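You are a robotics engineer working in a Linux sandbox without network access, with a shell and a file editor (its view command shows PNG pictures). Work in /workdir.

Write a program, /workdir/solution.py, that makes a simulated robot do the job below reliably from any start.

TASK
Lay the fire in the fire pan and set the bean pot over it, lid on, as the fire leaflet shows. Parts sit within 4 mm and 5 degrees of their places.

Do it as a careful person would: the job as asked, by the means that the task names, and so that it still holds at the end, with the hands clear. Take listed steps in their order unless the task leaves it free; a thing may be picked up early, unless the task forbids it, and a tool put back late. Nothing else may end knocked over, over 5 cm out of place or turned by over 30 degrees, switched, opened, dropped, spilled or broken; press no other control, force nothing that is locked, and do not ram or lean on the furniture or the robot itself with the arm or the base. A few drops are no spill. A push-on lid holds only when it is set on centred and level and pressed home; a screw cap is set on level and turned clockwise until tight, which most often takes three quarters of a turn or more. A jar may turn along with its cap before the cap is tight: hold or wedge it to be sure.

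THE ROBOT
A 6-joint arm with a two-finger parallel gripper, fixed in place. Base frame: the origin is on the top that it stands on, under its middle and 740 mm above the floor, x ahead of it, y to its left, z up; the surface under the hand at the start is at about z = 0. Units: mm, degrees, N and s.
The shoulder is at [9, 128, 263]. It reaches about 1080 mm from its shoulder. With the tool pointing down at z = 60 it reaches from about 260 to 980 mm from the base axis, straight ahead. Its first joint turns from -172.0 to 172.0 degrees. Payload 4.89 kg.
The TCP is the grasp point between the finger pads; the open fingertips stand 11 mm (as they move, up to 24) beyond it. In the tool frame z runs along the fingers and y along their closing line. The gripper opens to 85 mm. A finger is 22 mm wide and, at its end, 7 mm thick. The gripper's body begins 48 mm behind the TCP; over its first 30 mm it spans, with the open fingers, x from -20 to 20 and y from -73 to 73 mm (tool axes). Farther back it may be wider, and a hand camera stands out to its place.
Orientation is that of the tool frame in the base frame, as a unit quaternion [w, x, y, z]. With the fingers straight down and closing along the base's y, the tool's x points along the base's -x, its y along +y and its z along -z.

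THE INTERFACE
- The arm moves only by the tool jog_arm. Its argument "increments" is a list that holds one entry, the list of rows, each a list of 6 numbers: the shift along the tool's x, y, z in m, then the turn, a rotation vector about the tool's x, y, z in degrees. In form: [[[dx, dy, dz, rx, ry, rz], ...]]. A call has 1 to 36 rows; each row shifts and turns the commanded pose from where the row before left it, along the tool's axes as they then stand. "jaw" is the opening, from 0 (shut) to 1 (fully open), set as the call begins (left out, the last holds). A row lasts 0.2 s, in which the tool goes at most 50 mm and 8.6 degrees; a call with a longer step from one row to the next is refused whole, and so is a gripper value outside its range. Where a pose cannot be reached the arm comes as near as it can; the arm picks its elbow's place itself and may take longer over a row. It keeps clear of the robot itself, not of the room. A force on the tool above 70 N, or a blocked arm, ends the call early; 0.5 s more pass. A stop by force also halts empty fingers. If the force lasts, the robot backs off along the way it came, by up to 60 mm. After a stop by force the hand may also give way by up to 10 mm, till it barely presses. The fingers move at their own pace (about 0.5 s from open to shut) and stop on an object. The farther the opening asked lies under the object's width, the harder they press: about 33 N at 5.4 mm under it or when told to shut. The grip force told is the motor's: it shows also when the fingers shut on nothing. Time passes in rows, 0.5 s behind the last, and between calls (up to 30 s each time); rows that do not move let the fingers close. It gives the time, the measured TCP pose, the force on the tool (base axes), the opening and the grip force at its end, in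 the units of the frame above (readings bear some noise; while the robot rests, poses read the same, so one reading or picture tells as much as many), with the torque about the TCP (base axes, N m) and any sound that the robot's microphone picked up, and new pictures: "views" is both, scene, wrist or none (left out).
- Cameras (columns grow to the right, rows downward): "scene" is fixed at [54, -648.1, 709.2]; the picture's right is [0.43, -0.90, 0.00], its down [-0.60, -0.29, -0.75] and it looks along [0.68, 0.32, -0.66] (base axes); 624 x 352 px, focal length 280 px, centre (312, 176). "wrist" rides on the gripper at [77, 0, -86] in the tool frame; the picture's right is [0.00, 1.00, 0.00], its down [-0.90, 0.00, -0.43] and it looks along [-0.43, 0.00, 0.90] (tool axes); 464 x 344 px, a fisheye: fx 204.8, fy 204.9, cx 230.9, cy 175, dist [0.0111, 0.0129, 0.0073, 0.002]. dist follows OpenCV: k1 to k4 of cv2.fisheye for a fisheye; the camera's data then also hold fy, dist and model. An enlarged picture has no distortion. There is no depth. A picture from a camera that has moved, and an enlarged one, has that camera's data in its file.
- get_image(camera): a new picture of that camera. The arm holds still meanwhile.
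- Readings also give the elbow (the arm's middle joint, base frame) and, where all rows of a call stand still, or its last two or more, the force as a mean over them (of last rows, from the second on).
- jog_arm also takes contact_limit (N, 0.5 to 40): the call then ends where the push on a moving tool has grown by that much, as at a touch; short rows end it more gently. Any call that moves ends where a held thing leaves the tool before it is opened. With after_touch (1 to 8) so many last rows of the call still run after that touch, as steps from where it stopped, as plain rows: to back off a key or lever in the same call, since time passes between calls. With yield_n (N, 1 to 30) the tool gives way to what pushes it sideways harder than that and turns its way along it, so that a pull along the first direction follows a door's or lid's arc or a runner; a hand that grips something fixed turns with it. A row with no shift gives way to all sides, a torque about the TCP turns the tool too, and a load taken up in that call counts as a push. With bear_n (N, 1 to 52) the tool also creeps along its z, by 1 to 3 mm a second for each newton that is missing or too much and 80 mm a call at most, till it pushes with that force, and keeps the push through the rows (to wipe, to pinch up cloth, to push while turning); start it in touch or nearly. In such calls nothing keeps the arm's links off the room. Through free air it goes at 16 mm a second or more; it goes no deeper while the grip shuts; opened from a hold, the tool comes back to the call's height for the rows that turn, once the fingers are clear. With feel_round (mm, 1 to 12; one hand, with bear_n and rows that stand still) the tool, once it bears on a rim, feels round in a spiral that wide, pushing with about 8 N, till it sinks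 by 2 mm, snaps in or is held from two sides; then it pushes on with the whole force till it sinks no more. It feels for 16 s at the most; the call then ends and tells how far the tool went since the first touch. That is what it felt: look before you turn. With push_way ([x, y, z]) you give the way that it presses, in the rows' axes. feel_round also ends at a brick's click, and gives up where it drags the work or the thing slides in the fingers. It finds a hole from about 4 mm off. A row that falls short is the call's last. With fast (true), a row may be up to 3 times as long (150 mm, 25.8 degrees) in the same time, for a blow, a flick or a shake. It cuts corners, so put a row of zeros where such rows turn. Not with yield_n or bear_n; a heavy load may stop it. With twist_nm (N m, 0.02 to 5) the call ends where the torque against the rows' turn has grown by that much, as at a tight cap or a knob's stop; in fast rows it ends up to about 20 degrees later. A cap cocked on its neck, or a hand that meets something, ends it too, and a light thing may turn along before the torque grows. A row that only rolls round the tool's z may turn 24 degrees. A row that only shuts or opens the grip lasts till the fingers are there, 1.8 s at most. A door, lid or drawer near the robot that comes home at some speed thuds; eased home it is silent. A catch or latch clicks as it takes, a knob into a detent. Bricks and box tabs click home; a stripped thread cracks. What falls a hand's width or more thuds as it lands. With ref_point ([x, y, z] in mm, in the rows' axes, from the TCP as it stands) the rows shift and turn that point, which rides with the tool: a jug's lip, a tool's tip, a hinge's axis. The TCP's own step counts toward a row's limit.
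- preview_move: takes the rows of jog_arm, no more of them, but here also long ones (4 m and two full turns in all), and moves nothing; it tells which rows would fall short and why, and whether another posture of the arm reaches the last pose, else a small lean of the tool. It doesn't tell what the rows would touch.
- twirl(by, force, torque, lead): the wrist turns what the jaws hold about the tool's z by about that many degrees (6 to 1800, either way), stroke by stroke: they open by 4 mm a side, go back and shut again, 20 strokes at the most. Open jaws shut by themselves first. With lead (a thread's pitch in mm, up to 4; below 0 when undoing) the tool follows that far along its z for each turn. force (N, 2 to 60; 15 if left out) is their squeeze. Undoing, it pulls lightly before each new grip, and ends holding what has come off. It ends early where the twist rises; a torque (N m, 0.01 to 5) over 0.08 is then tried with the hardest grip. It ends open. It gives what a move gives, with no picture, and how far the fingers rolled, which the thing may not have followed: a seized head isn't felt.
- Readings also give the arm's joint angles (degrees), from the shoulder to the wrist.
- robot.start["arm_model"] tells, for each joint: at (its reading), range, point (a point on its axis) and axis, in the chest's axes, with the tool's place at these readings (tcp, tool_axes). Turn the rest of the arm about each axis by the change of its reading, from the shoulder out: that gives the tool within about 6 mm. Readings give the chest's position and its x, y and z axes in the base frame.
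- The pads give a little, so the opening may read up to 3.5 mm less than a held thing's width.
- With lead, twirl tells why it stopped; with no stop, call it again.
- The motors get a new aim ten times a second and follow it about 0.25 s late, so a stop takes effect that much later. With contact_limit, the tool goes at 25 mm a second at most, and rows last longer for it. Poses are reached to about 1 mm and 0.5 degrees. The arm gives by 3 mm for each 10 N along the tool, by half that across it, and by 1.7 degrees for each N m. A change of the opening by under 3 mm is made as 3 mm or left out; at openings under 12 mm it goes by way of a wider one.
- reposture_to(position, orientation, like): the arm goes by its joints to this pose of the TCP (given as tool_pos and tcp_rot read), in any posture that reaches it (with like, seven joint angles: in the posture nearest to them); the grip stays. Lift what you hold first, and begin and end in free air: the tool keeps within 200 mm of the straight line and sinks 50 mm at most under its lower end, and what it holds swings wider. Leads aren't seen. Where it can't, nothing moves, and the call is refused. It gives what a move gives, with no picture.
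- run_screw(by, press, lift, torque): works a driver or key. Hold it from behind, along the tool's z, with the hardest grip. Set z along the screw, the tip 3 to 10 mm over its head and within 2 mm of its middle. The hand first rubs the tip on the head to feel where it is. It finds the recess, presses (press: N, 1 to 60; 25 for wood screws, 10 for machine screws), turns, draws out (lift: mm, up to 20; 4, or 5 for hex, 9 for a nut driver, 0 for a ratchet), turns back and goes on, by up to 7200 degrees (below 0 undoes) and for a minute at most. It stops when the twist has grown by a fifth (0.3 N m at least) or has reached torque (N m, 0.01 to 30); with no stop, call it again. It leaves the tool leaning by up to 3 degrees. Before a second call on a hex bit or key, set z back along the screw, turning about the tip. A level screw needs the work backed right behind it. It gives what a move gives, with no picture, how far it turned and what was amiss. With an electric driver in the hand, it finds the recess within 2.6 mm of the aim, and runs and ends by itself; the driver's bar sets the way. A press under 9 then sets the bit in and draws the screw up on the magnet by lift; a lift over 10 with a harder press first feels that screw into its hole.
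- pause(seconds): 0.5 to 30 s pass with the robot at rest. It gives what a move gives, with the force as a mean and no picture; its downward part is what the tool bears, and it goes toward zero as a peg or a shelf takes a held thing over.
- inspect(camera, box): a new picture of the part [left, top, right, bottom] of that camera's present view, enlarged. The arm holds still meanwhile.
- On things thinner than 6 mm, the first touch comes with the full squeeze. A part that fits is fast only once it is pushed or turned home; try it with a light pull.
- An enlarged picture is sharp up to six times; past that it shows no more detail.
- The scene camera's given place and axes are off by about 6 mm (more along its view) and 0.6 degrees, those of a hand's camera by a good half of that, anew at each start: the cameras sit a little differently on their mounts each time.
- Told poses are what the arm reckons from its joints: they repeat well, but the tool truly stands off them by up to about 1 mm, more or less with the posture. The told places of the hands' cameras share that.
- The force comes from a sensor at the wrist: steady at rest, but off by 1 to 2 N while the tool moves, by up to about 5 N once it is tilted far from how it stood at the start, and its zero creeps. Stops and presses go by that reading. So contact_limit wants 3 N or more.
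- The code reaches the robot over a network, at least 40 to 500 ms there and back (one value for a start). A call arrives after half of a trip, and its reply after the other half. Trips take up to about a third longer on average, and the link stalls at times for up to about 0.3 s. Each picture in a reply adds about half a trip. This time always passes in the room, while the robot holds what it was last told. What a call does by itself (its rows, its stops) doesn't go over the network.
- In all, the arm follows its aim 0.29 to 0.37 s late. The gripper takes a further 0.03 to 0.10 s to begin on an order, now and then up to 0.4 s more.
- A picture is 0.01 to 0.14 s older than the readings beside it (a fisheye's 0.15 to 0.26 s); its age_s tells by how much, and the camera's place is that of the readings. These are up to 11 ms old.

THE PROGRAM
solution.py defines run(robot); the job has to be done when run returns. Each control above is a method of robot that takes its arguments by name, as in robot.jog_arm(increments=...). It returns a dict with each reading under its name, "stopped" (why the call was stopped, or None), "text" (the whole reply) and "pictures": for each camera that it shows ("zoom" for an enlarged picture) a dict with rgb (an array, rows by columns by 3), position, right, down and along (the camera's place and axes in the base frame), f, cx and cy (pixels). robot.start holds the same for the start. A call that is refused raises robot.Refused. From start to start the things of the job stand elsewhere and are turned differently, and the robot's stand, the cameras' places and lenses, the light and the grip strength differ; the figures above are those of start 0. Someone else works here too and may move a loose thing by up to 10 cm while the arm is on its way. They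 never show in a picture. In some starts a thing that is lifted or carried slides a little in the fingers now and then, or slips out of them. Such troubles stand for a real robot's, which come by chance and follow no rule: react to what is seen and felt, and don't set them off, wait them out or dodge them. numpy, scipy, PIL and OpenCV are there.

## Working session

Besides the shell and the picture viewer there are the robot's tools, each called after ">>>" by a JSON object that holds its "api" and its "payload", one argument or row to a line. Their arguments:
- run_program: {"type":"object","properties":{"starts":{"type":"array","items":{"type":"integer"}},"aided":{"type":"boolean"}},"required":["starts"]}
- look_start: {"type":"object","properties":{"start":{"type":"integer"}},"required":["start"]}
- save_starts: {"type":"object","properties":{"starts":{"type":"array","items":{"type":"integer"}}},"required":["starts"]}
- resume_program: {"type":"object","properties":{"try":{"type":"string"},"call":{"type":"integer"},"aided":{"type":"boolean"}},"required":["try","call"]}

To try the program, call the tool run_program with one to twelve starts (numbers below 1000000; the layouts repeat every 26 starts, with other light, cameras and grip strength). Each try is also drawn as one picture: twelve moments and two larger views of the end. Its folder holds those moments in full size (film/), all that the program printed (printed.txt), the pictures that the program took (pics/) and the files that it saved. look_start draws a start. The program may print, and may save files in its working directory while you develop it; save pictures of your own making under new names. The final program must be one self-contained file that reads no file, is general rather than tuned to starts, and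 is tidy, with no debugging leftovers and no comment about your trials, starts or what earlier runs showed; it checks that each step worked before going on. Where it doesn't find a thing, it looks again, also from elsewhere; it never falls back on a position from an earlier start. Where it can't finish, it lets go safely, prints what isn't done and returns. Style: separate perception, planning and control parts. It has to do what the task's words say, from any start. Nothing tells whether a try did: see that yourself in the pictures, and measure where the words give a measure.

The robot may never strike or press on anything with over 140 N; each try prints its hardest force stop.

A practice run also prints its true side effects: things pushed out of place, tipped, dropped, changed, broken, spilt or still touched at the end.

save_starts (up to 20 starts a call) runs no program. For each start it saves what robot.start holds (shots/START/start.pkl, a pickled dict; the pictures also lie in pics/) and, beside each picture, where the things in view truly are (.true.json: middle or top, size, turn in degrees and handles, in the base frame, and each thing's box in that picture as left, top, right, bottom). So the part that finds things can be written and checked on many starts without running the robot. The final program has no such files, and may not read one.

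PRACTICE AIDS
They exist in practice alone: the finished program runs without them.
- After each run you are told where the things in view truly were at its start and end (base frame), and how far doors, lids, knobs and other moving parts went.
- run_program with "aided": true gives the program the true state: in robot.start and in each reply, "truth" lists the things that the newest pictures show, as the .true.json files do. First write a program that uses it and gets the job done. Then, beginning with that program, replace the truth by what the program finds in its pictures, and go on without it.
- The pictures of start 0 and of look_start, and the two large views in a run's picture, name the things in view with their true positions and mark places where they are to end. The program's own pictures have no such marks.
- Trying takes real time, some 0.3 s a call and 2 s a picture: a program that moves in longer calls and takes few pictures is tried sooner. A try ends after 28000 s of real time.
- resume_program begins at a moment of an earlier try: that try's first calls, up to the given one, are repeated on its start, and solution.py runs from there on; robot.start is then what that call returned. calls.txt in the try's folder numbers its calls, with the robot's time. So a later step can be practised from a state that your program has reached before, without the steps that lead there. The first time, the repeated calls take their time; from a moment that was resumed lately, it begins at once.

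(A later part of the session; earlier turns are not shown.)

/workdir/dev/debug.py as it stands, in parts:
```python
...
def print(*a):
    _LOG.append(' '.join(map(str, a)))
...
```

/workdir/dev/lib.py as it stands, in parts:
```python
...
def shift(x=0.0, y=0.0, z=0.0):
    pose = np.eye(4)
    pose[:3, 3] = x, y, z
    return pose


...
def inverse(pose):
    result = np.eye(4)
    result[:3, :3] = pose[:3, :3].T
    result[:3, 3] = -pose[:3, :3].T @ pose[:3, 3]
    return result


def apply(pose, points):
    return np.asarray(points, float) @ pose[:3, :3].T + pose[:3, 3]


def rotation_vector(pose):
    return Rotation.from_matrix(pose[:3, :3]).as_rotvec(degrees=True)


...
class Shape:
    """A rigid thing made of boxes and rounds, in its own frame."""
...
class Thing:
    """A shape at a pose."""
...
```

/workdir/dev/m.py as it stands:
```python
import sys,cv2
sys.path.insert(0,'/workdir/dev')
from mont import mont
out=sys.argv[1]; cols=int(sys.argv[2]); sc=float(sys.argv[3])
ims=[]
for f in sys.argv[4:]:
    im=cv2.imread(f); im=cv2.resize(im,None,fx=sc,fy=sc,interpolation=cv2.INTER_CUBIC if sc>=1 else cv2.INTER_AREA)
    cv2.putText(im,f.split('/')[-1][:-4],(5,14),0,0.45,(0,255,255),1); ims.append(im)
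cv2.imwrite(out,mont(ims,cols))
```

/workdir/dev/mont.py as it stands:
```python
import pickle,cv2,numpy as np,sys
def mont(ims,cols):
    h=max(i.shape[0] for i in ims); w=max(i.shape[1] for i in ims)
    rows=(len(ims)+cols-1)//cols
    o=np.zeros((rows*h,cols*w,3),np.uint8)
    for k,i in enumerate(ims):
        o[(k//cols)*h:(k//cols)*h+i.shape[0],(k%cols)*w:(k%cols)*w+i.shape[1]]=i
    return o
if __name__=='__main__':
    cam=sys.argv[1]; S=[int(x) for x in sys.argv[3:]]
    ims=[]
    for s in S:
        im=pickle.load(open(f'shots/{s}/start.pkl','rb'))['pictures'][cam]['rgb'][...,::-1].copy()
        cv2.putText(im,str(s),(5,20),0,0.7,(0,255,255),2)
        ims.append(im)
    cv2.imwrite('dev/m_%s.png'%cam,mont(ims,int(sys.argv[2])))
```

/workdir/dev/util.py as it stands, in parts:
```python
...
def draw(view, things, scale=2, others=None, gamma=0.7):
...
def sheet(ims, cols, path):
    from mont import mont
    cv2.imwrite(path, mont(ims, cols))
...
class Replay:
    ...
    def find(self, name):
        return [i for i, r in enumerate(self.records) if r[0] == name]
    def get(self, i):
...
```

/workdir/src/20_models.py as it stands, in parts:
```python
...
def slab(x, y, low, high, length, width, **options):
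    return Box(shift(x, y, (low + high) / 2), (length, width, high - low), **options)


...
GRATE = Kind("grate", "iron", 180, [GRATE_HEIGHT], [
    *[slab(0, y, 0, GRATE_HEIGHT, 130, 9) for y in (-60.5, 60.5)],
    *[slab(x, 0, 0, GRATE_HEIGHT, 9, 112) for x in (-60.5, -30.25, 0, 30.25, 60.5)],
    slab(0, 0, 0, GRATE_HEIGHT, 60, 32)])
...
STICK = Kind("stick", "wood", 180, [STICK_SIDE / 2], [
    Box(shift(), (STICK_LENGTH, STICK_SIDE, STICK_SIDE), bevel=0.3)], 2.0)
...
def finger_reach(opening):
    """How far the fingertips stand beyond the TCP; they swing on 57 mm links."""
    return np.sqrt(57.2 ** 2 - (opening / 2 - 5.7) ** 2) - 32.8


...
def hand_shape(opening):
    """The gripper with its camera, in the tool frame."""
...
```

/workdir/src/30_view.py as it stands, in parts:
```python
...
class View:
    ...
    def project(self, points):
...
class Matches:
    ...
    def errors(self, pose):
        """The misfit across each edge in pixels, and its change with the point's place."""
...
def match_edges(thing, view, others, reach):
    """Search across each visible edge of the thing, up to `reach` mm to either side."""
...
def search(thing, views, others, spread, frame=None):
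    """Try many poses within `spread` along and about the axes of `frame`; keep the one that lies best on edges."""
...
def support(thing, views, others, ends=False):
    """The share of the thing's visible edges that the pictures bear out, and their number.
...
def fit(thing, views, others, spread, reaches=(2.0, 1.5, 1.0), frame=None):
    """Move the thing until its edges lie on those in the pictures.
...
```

View /tmp/a.jpg

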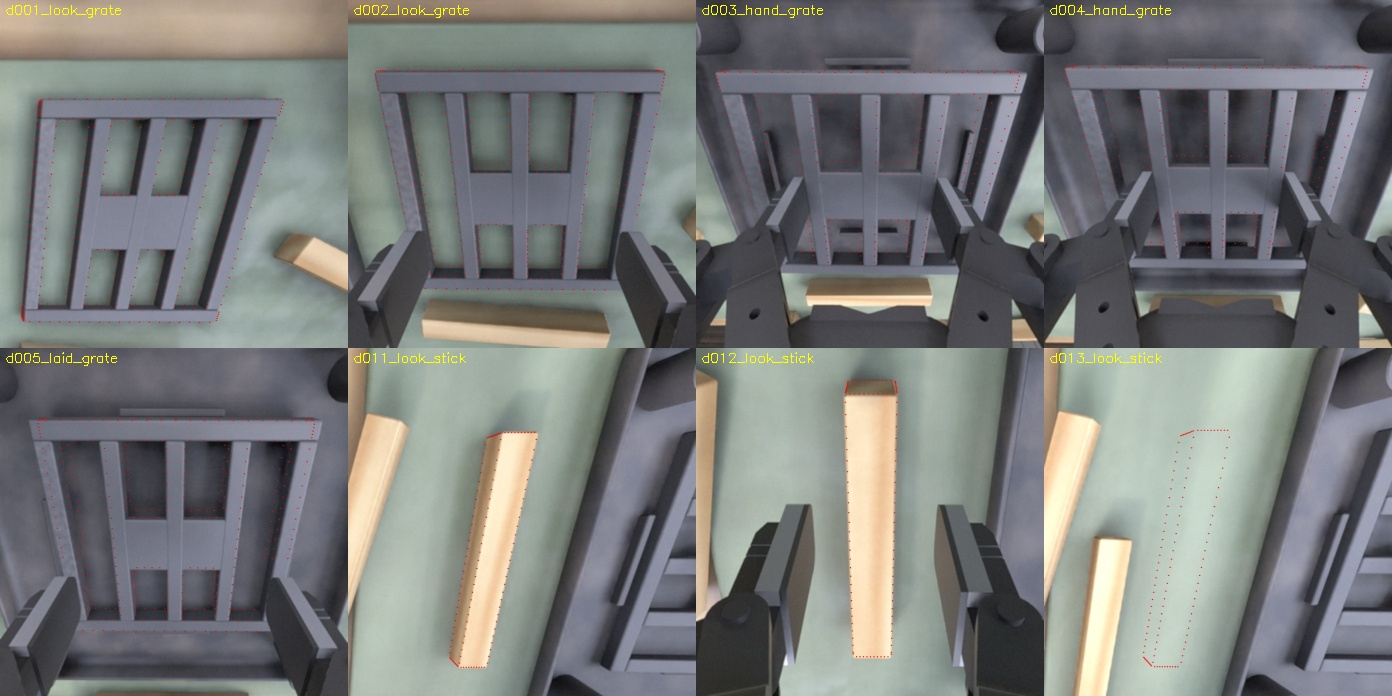

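```bash
cd /workdir; cat > dev/t10.py <<'EOF'
from util import *
def pads(opening, thick=6.6, wide=22, long=37.5):
    tip = finger_reach(opening)
    return Shape([slab(0, s*(opening/2+thick/2), tip-long, tip, wide, thick) for s in (-1,1)], 1.5)
ims=[]
for run in ['017_start0','017_start5','017_start17','017_start21']:
    R = Replay('/workdir/runs/'+run); out=[]
    for i in R.find('confirm'):
        (scene, part, views), _ = R.get(i)
        if len(views) < 2 or part.shape not in (GRATE, STICK): continue
        v = views[-1]; o = next(o for o in range(86) if hand_shape(o) is v.hand.shape)
        hand = v.hand; v.hand = Thing(hand.shape, shift(z=5000))
        t = Thing(pads(o), hand.pose)
        f = fit(search(t,[v],[],(3,3,3,.01,.01,.01),hand.pose), [v], [], (3,3,3,.01,.01,.01), frame=hand.pose)
        out.append((o, *(inverse(hand.pose)@f.pose)[:3,3], support(f,[v],[])[0]))
        if len(out)==2:
            im = draw(v,[t],2.5); px = v.project(apply(hand.pose, (0,0,0)))[0]*2.5
            y=int(px[1]); ims.append(cv2.resize(im[max(0,y-300):y+250], (700,330)))
    print(run, v.mount[:3,3], rotation_vector(v.mount)); print(np.array(out)[:5])
sheet(ims,2,'/tmp/a.jpg')
EOF
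cd dev; python t10.py
```

```text
017_start0 [-1.61  1.35  3.1 ] [-0.35  0.33  0.04]
[[78.    1.27  0.02 -1.9   0.78]
 [36.   -0.6  -1.29 -4.57  0.92]
 [36.    0.3  -1.45 -1.69  0.65]
 [36.   -1.03 -1.06 -5.01  0.9 ]
 [36.   -0.34 -1.35 -5.15  0.94]]
017_start5 [ 0.68  2.41 -5.5 ] [ 0.1  -0.59  0.24]
[[78.   -0.12  1.02 -1.21  0.69]
 [36.   -1.45  1.19 -4.55  0.92]
 [36.   -1.59  1.05 -5.04  0.94]
 [36.   -1.3   1.18 -5.12  0.94]
 [36.   -1.33  1.24 -1.81  0.64]]
017_start17 [ 2.94  3.67 -3.44] [ 0.25  0.05 -0.06]
[[78.   -0.18  0.74 -0.93  0.65]
 [36.   -0.63 -0.2  -4.23  0.94]
 [36.   -0.76 -0.27 -4.16  0.95]
 [36.   -0.71 -0.1  -4.29  0.91]
 [36.   -0.57 -0.14 -4.45  0.95]]
017_start21 [1.24 2.66 3.25] [ 0.53 -0.46 -0.28]
[[78.   -1.03  1.5  -2.31  0.8 ]
 [36.   -2.01  0.34 -1.8   0.67]
 [36.   -1.04  0.07 -5.38  0.87]
 [36.   -1.92  0.67 -1.99  0.65]
 [36.   -1.47  0.89 -2.87  0.7 ]]
```

View /tmp/a.jpg

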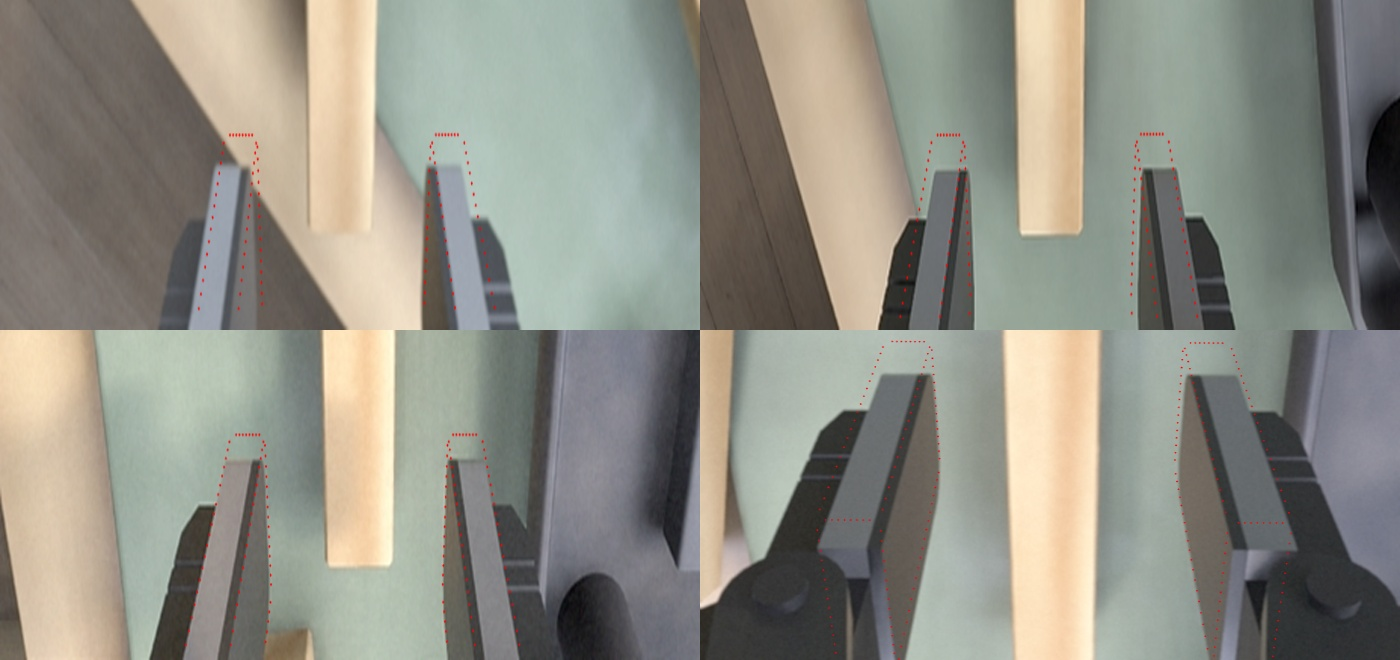

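```bash
cd /workdir; for r in 5 0 17; do echo start $r; grep -E "calibrate|LAID|confirm.*, " runs/017_start$r/log.txt | sed -E 's/confirm (\w+) True .* sup/look \1/; s/LAID [a-z ]*(grate|starter|stick|leg|ring|pot|lid)[a-z 0-9]* off/LAID \1/; s/ tilt [0-9.]+//; s/ +/ /g' | cut -c1-100 | paste - - | head -${N:-12}; done
```

```text
start 5
 calibrate 6 [ 501.49 -339.96 11.95] yaw -44.9 [ 0.68 2.41 -5.5 ] [ 0.1 -0.59 0.24]	 [2] look grate [0.94, 0.96] | est-true [ 0.84 -0. -0.5 ] 0.2
 [5] LAID grate [0.42 0.11 0. ] yaw 0.3 | est-true [ 0.86 -0.18 -0.55] 0.4	 [7] look starter [0.85, 0.84] | est-true [ 0.84 -0.16 0.1 ] -2.5
 [10] LAID starter [ 0.02 0.84 -0. ] yaw -0.0 | est-true [ 2.09 -0.38 -0.05] 0.1	 [12] look stick [0.96, 0.88] | est-true [1.95 0.3 0. ] 0.2
 [15] LAID stick [-0.63 0.92 -0. ] yaw 0.7 | est-true [ 1.92 -0.52 -0.05] 0.8	 [17] look stick [0.96, 0.9] | est-true [1.29 1.21 0. ] 0.2
 [20] LAID stick [ 0.26 1.45 -0. ] yaw 0.2 | est-true [ 1.47 -0.45 -0.06] 0.3	 [22] look stick [0.96, 0.94] | est-true [1.75 0.43 0. ] 0.3
 [25] LAID stick [ 0.16 -0.49 0. ] yaw 0.7 | est-true [ 0.6 0.04 -0.05] -0.1	 [27] look stick [0.93, 0.64] | est-true [1.36 2.84 0. ] 0.2
 [30] LAID stick [ 0.21 -0.17 -0. ] yaw -0.1 | est-true [ 2.09 1.84 -0.05] 0.0	 [32] look stick [0.96, 0.93] | est-true [1.98 0.18 0. ] 0.3
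 [35] LAID stick [ 0.19 -1.74 -0. ] yaw -0.3 | est-true [ 2.35 0.07 -0.06] -0.2	 [37] look stick [0.95, 0.93] | est-true [ 2.29 -0.38 0. ] 0.2
 [40] LAID stick [ 1.17 -1.88 -0. ] yaw 0.5 | est-true [ 2.21 0.53 -0.05] 0.6	
start 0
 calibrate 6 [595.12 112.02 11.97] yaw 0.1 [-1.61 1.35 3.1 ] [-0.35 0.33 0.04]	 [2] look grate [0.91, 0.91] | est-true [ 0.22 -0.89 -0.5 ] 0.2
 [5] LAID grate [ 0.47 0.87 -0. ] yaw 0.1 | est-true [ 0.59 -0.11 -0.53] 0.3	 [7] look starter [0.95, 0.93] | est-true [ 0.2 -1.05 0. ] 0.2
 [10] LAID starter [ 0.01 -0.35 0. ] yaw -0.1 | est-true [ 0.13 -0.33 -0.03] 0.1	 [12] look stick [0.92, 0.81] | est-true [-0.72 -0.88 0. ] -0.1
 [15] LAID stick [-3.19 -0.88 0. ] yaw 0.0 | est-true [-1.17 -0.87 -0.03] 0.2	 [17] look stick [0.95, 0.87] | est-true [-0.46 -1.18 0. ] 0.3
 [20] LAID stick [-1.04 -0.24 0. ] yaw 0.5 | est-true [ 0.18 -1.22 -0.03] 0.7	 [22] look stick [0.93, 0.87] | est-true [-0.66 -0.73 0. ] 0.2
 [25] LAID stick [ 0.74 0.46 -0. ] yaw 0.2 | est-true [-1.34 -0.34 -0.03] 0.3	 [27] confirm stick False [788.89 10.13 21. ] yaw 0.3 sup [0.94, 0.24] | est-true [-1.11 0.13 0. ] 0
 [29] look stick [0.96, 0.89] | est-true [-0.24 -0.64 0. ] 0.2	 [32] LAID stick [ 0.08 -0.75 -0. ] yaw 0.0 | est-true [ 0.87 -0.8 -0.03] 0.2
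 [34] look stick [0.96, 0.94] | est-true [-0.52 -1.27 0.77] 0.3	 [37] LAID stick [-0.46 0.5 0. ] yaw -0.0 | est-true [-0.32 -0.48 -0.03] 0.1
 [39] look stick [0.92, 0.85] | est-true [ 0.35 -0.43 0. ] 0.4	 [42] LAID stick [-0.28 0.84 0. ] yaw 0.0 | est-true [-0.7 -1.82 -0.03] 0.2
 [44] look stick [0.96, 0.92] | est-true [-0.36 -1.24 0. ] 0.2	 [47] LAID stick [-0.18 0.33 -0. ] yaw 0.1 | est-true [ 0.44 -0.69 -0.03] 0.3
 [49] look stick [0.93, 0.94] | est-true [ 0.67 -0.39 -0.44] -0.7	 [52] LAID stick [ 0.44 -0.09 0. ] yaw 0.1 | est-true [ 0.02 -0.52 -0.03] 0.3
 [54] look leg [0.78, 0.77] | est-true [-0.89 -1.18 0. ] 0.0	 [57] LAID leg [ 0.05 -1.07 0. ] yaw 0.0 | est-true [-21.9 -7.83 -23.02] 0.0
start 17
 calibrate 6 [594.84 112.89 11.95] yaw 0.0 [ 2.94 3.67 -3.44] [ 0.25 0.05 -0.06]	 [2] look grate [0.96, 0.93] | est-true [-0.28 0.06 -0.5 ] 0.0
 [5] LAID grate [-0.1 -0.42 0. ] yaw 0.0 | est-true [-0.26 0.46 -0.55] 0.1	 [7] look starter [0.95, 0.94] | est-true [ 0.78 -0.96 0. ] -0.2
 [10] LAID starter [-0.5 -0.54 0. ] yaw 0.0 | est-true [ 1.33 0.34 -0.05] 0.0	 [12] look stick [0.96, 0.94] | est-true [0.32 0.18 0. ] 0.1
 [15] LAID stick [ 0.05 -0.5 -0. ] yaw 0.1 | est-true [ 0.86 0.39 -0.05] 0.1	 [18] look stick [0.96, 0.9] | est-true [ 0.07 -0.07 0. ] -0.3
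 [21] LAID stick [-0.31 -0.58 0. ] yaw 0.0 | est-true [ 0.55 0.3 -0.05] 0.1	 [23] look stick [0.95, 0.92] | est-true [ 0.42 -0.27 0. ] 0.5
 [26] LAID stick [-1.06 -0.6 -0. ] yaw 0.5 | est-true [-0.57 -0.19 -0.05] 0.5	 [28] look stick [0.95, 0.92] | est-true [ 0.25 -0.25 0. ] -0.0
 [31] LAID stick [-0.18 -0.48 -0. ] yaw 0.1 | est-true [-0.68 -0.27 -0.05] 0.1	 [33] look stick [0.95, 0.94] | est-true [ 0.37 -0.24 0. ] 0.3
 [36] LAID stick [-0.54 -0.08 -0. ] yaw 0.2 | est-true [ 0.39 -0.03 -0.05] 0.3	 [38] look stick [0.96, 0.94] | est-true [ 1.05 -0.01 0. ] 0.0
 [41] LAID stick [0.35 0.26 0. ] yaw 0.1 | est-true [ 0.46 -0.37 -0.05] 0.1	 [43] look stick [0.96, 0.94] | est-true [ 0.79 -0.54 0. ] 0.1
 [46] LAID stick [ 0.01 0.54 -0. ] yaw 0.2 | est-true [ 0.37 -1.1 -0.05] 0.2	
```

```bash
cd /workdir; cat > dev/t10.py <<'EOF'
from util import *
def pads(opening, thick=6.6, wide=22, long=37.5, extra=0):
    tip = finger_reach(opening) - 4.8
    return Shape([slab(0, s*(opening/2+extra+thick/2), tip-long, tip, wide, thick) for s in (-1,1)], 1.5)
data=[]
for run in ['017_start0','017_start5','017_start17','017_start21']:
    R = Replay('/workdir/runs/'+run); n=0
    for i in R.find('confirm'):
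        (scene, part, views), _ = R.get(i)
        if len(views) < 2 or part.shape not in (STICK,GRATE) or n>=4: continue
        v = views[-1]; o = next(o for o in range(86) if hand_shape(o) is v.hand.shape); n+=1
        hand = v.hand; v.hand = Thing(hand.shape, shift(z=5000)); data.append((run,v,o,hand.pose))
for thick,wide,long,extra in [(6.6,22,37.5,0),(7,22,37.5,0),(7.5,22,37.5,0),(7,20,37.5,0),(7,24,37.5,0),(7,22,36,0),(7,22,39,0),(7,22,37.5,.4),(7,22,37.5,-.4)]:
    out=[]
    for run,v,o,pose in data:
        t = Thing(pads(o,thick,wide,long,extra), pose)
        f = fit(search(t,[v],[],(3,3,3,.01,.01,.01),pose), [v], [], (3,3,3,.01,.01,.01), frame=pose)
        m = match_edges(f,v,[],1.0); e = m.errors(f.pose)[1]/m.scale
        out.append((o,*(inverse(pose)@f.pose)[:3,3], support(f,[v],[])[0], np.minimum(abs(e),0.6).mean()))
    out=np.array(out); print(thick,wide,long,extra, out[out[:,0]<50].mean(0), out[out[:,0]>50].mean(0))
    if (thick,wide,long,extra)==(7,22,37.5,0): print(out[:,1:4].reshape(4,-1))
EOF
cd dev; python t10.py
```

```text
6.6 22 37.5 0 [36.   -0.94  0.01  0.54  0.85  0.16] [78.   -0.01  0.82  3.21  0.73  0.21]
7 22 37.5 0 [36.   -1.66  0.01  1.23  0.85  0.19] [78.   -0.25  0.83  3.29  0.72  0.25]
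[[ 1.03  0.02  3.   -1.08 -1.25  0.89 -0.38 -1.42  2.48 -1.53 -1.05  0.45]
 [-0.34  1.02  3.63 -2.17  1.18  1.36 -2.27  1.06  0.72 -2.03  1.19  0.78]
 [-0.39  0.75  3.97 -1.29 -0.21  1.55 -1.42 -0.29  1.66 -1.36 -0.13  1.46]
 [-1.29  1.53  2.55 -2.22  0.34  3.15 -1.58  0.08  0.07 -2.59  0.62  0.16]]
7.5 22 37.5 0 [36.   -2.6   0.05  2.51  0.84  0.25] [78.   -0.07  0.81  3.19  0.66  0.28]
7 20 37.5 0 [36.   -0.86  0.02  1.43  0.86  0.19] [78.    0.52  0.86  3.4   0.69  0.31]
7 24 37.5 0 [36.   -2.6   0.01  1.22  0.85  0.21] [78.   -0.44  0.27  2.48  0.58  0.27]
7 22 36 0 [36.   -1.64  0.01  1.2   0.87  0.18] [78.   -0.26  0.83  1.83  0.72  0.27]
7 22 39 0 [36.   -1.64  0.01  0.73  0.84  0.2 ] [78.   -0.24  0.83  3.59  0.7   0.27]
7 22 37.5 0.4 [36.   -2.79  0.    2.83  0.86  0.19] [78.   -0.92  0.82  3.93  0.72  0.21]
7 22 37.5 -0.4 [36.   -0.51  0.03 -0.39  0.84  0.2 ] [78.    0.4   0.83  2.68  0.71  0.29]
```

```bash
cd /workdir; grep -E "False|TROUBLE" runs/017_start17/log.txt runs/017_start21/log.txt | grep -v "ok=\|no grip" | cut -c1-170; python dev/m.py /tmp/a.jpg 4 0.5 runs/017_start0/d02[67]* runs/017_start17/d01[67]* runs/017_start5/d027* runs/017_start0/d01[345]*
```

```text
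runs/017_start17/log.txt:  [16] confirm stick False [595.19 -88.73  21.  ] yaw 0.2 tilt 0.0 sup [0.08] | est-true [ 85.19 -17.73   0.  ] 0.2
runs/017_start17/log.txt:TROUBLE a stick of layer 1 it is no longer where it was
runs/017_start21/log.txt:TROUBLE a stick of layer 1 the fingers did not close on it as they should
runs/017_start21/log.txt:  [13] confirm stick False [546.61 -88.42  21.  ] yaw -0.1 tilt 0.0 sup [0.02] | est-true [-48.39  43.58   0.  ] 1.9
runs/017_start21/log.txt:TROUBLE a stick of layer 1 it is no longer where it was
runs/017_start21/log.txt:  [24] confirm stick False [ 539.36 -166.88   21.  ] yaw 167.6 tilt 0.0 sup [0.33] | est-true [2.36 1.12 2.  ] 1.6
runs/017_start21/log.txt:TROUBLE a stick of layer 2 it is no longer where it was
runs/017_start21/log.txt:TROUBLE a stick of layer 4 it can't be made out in the fingers
```

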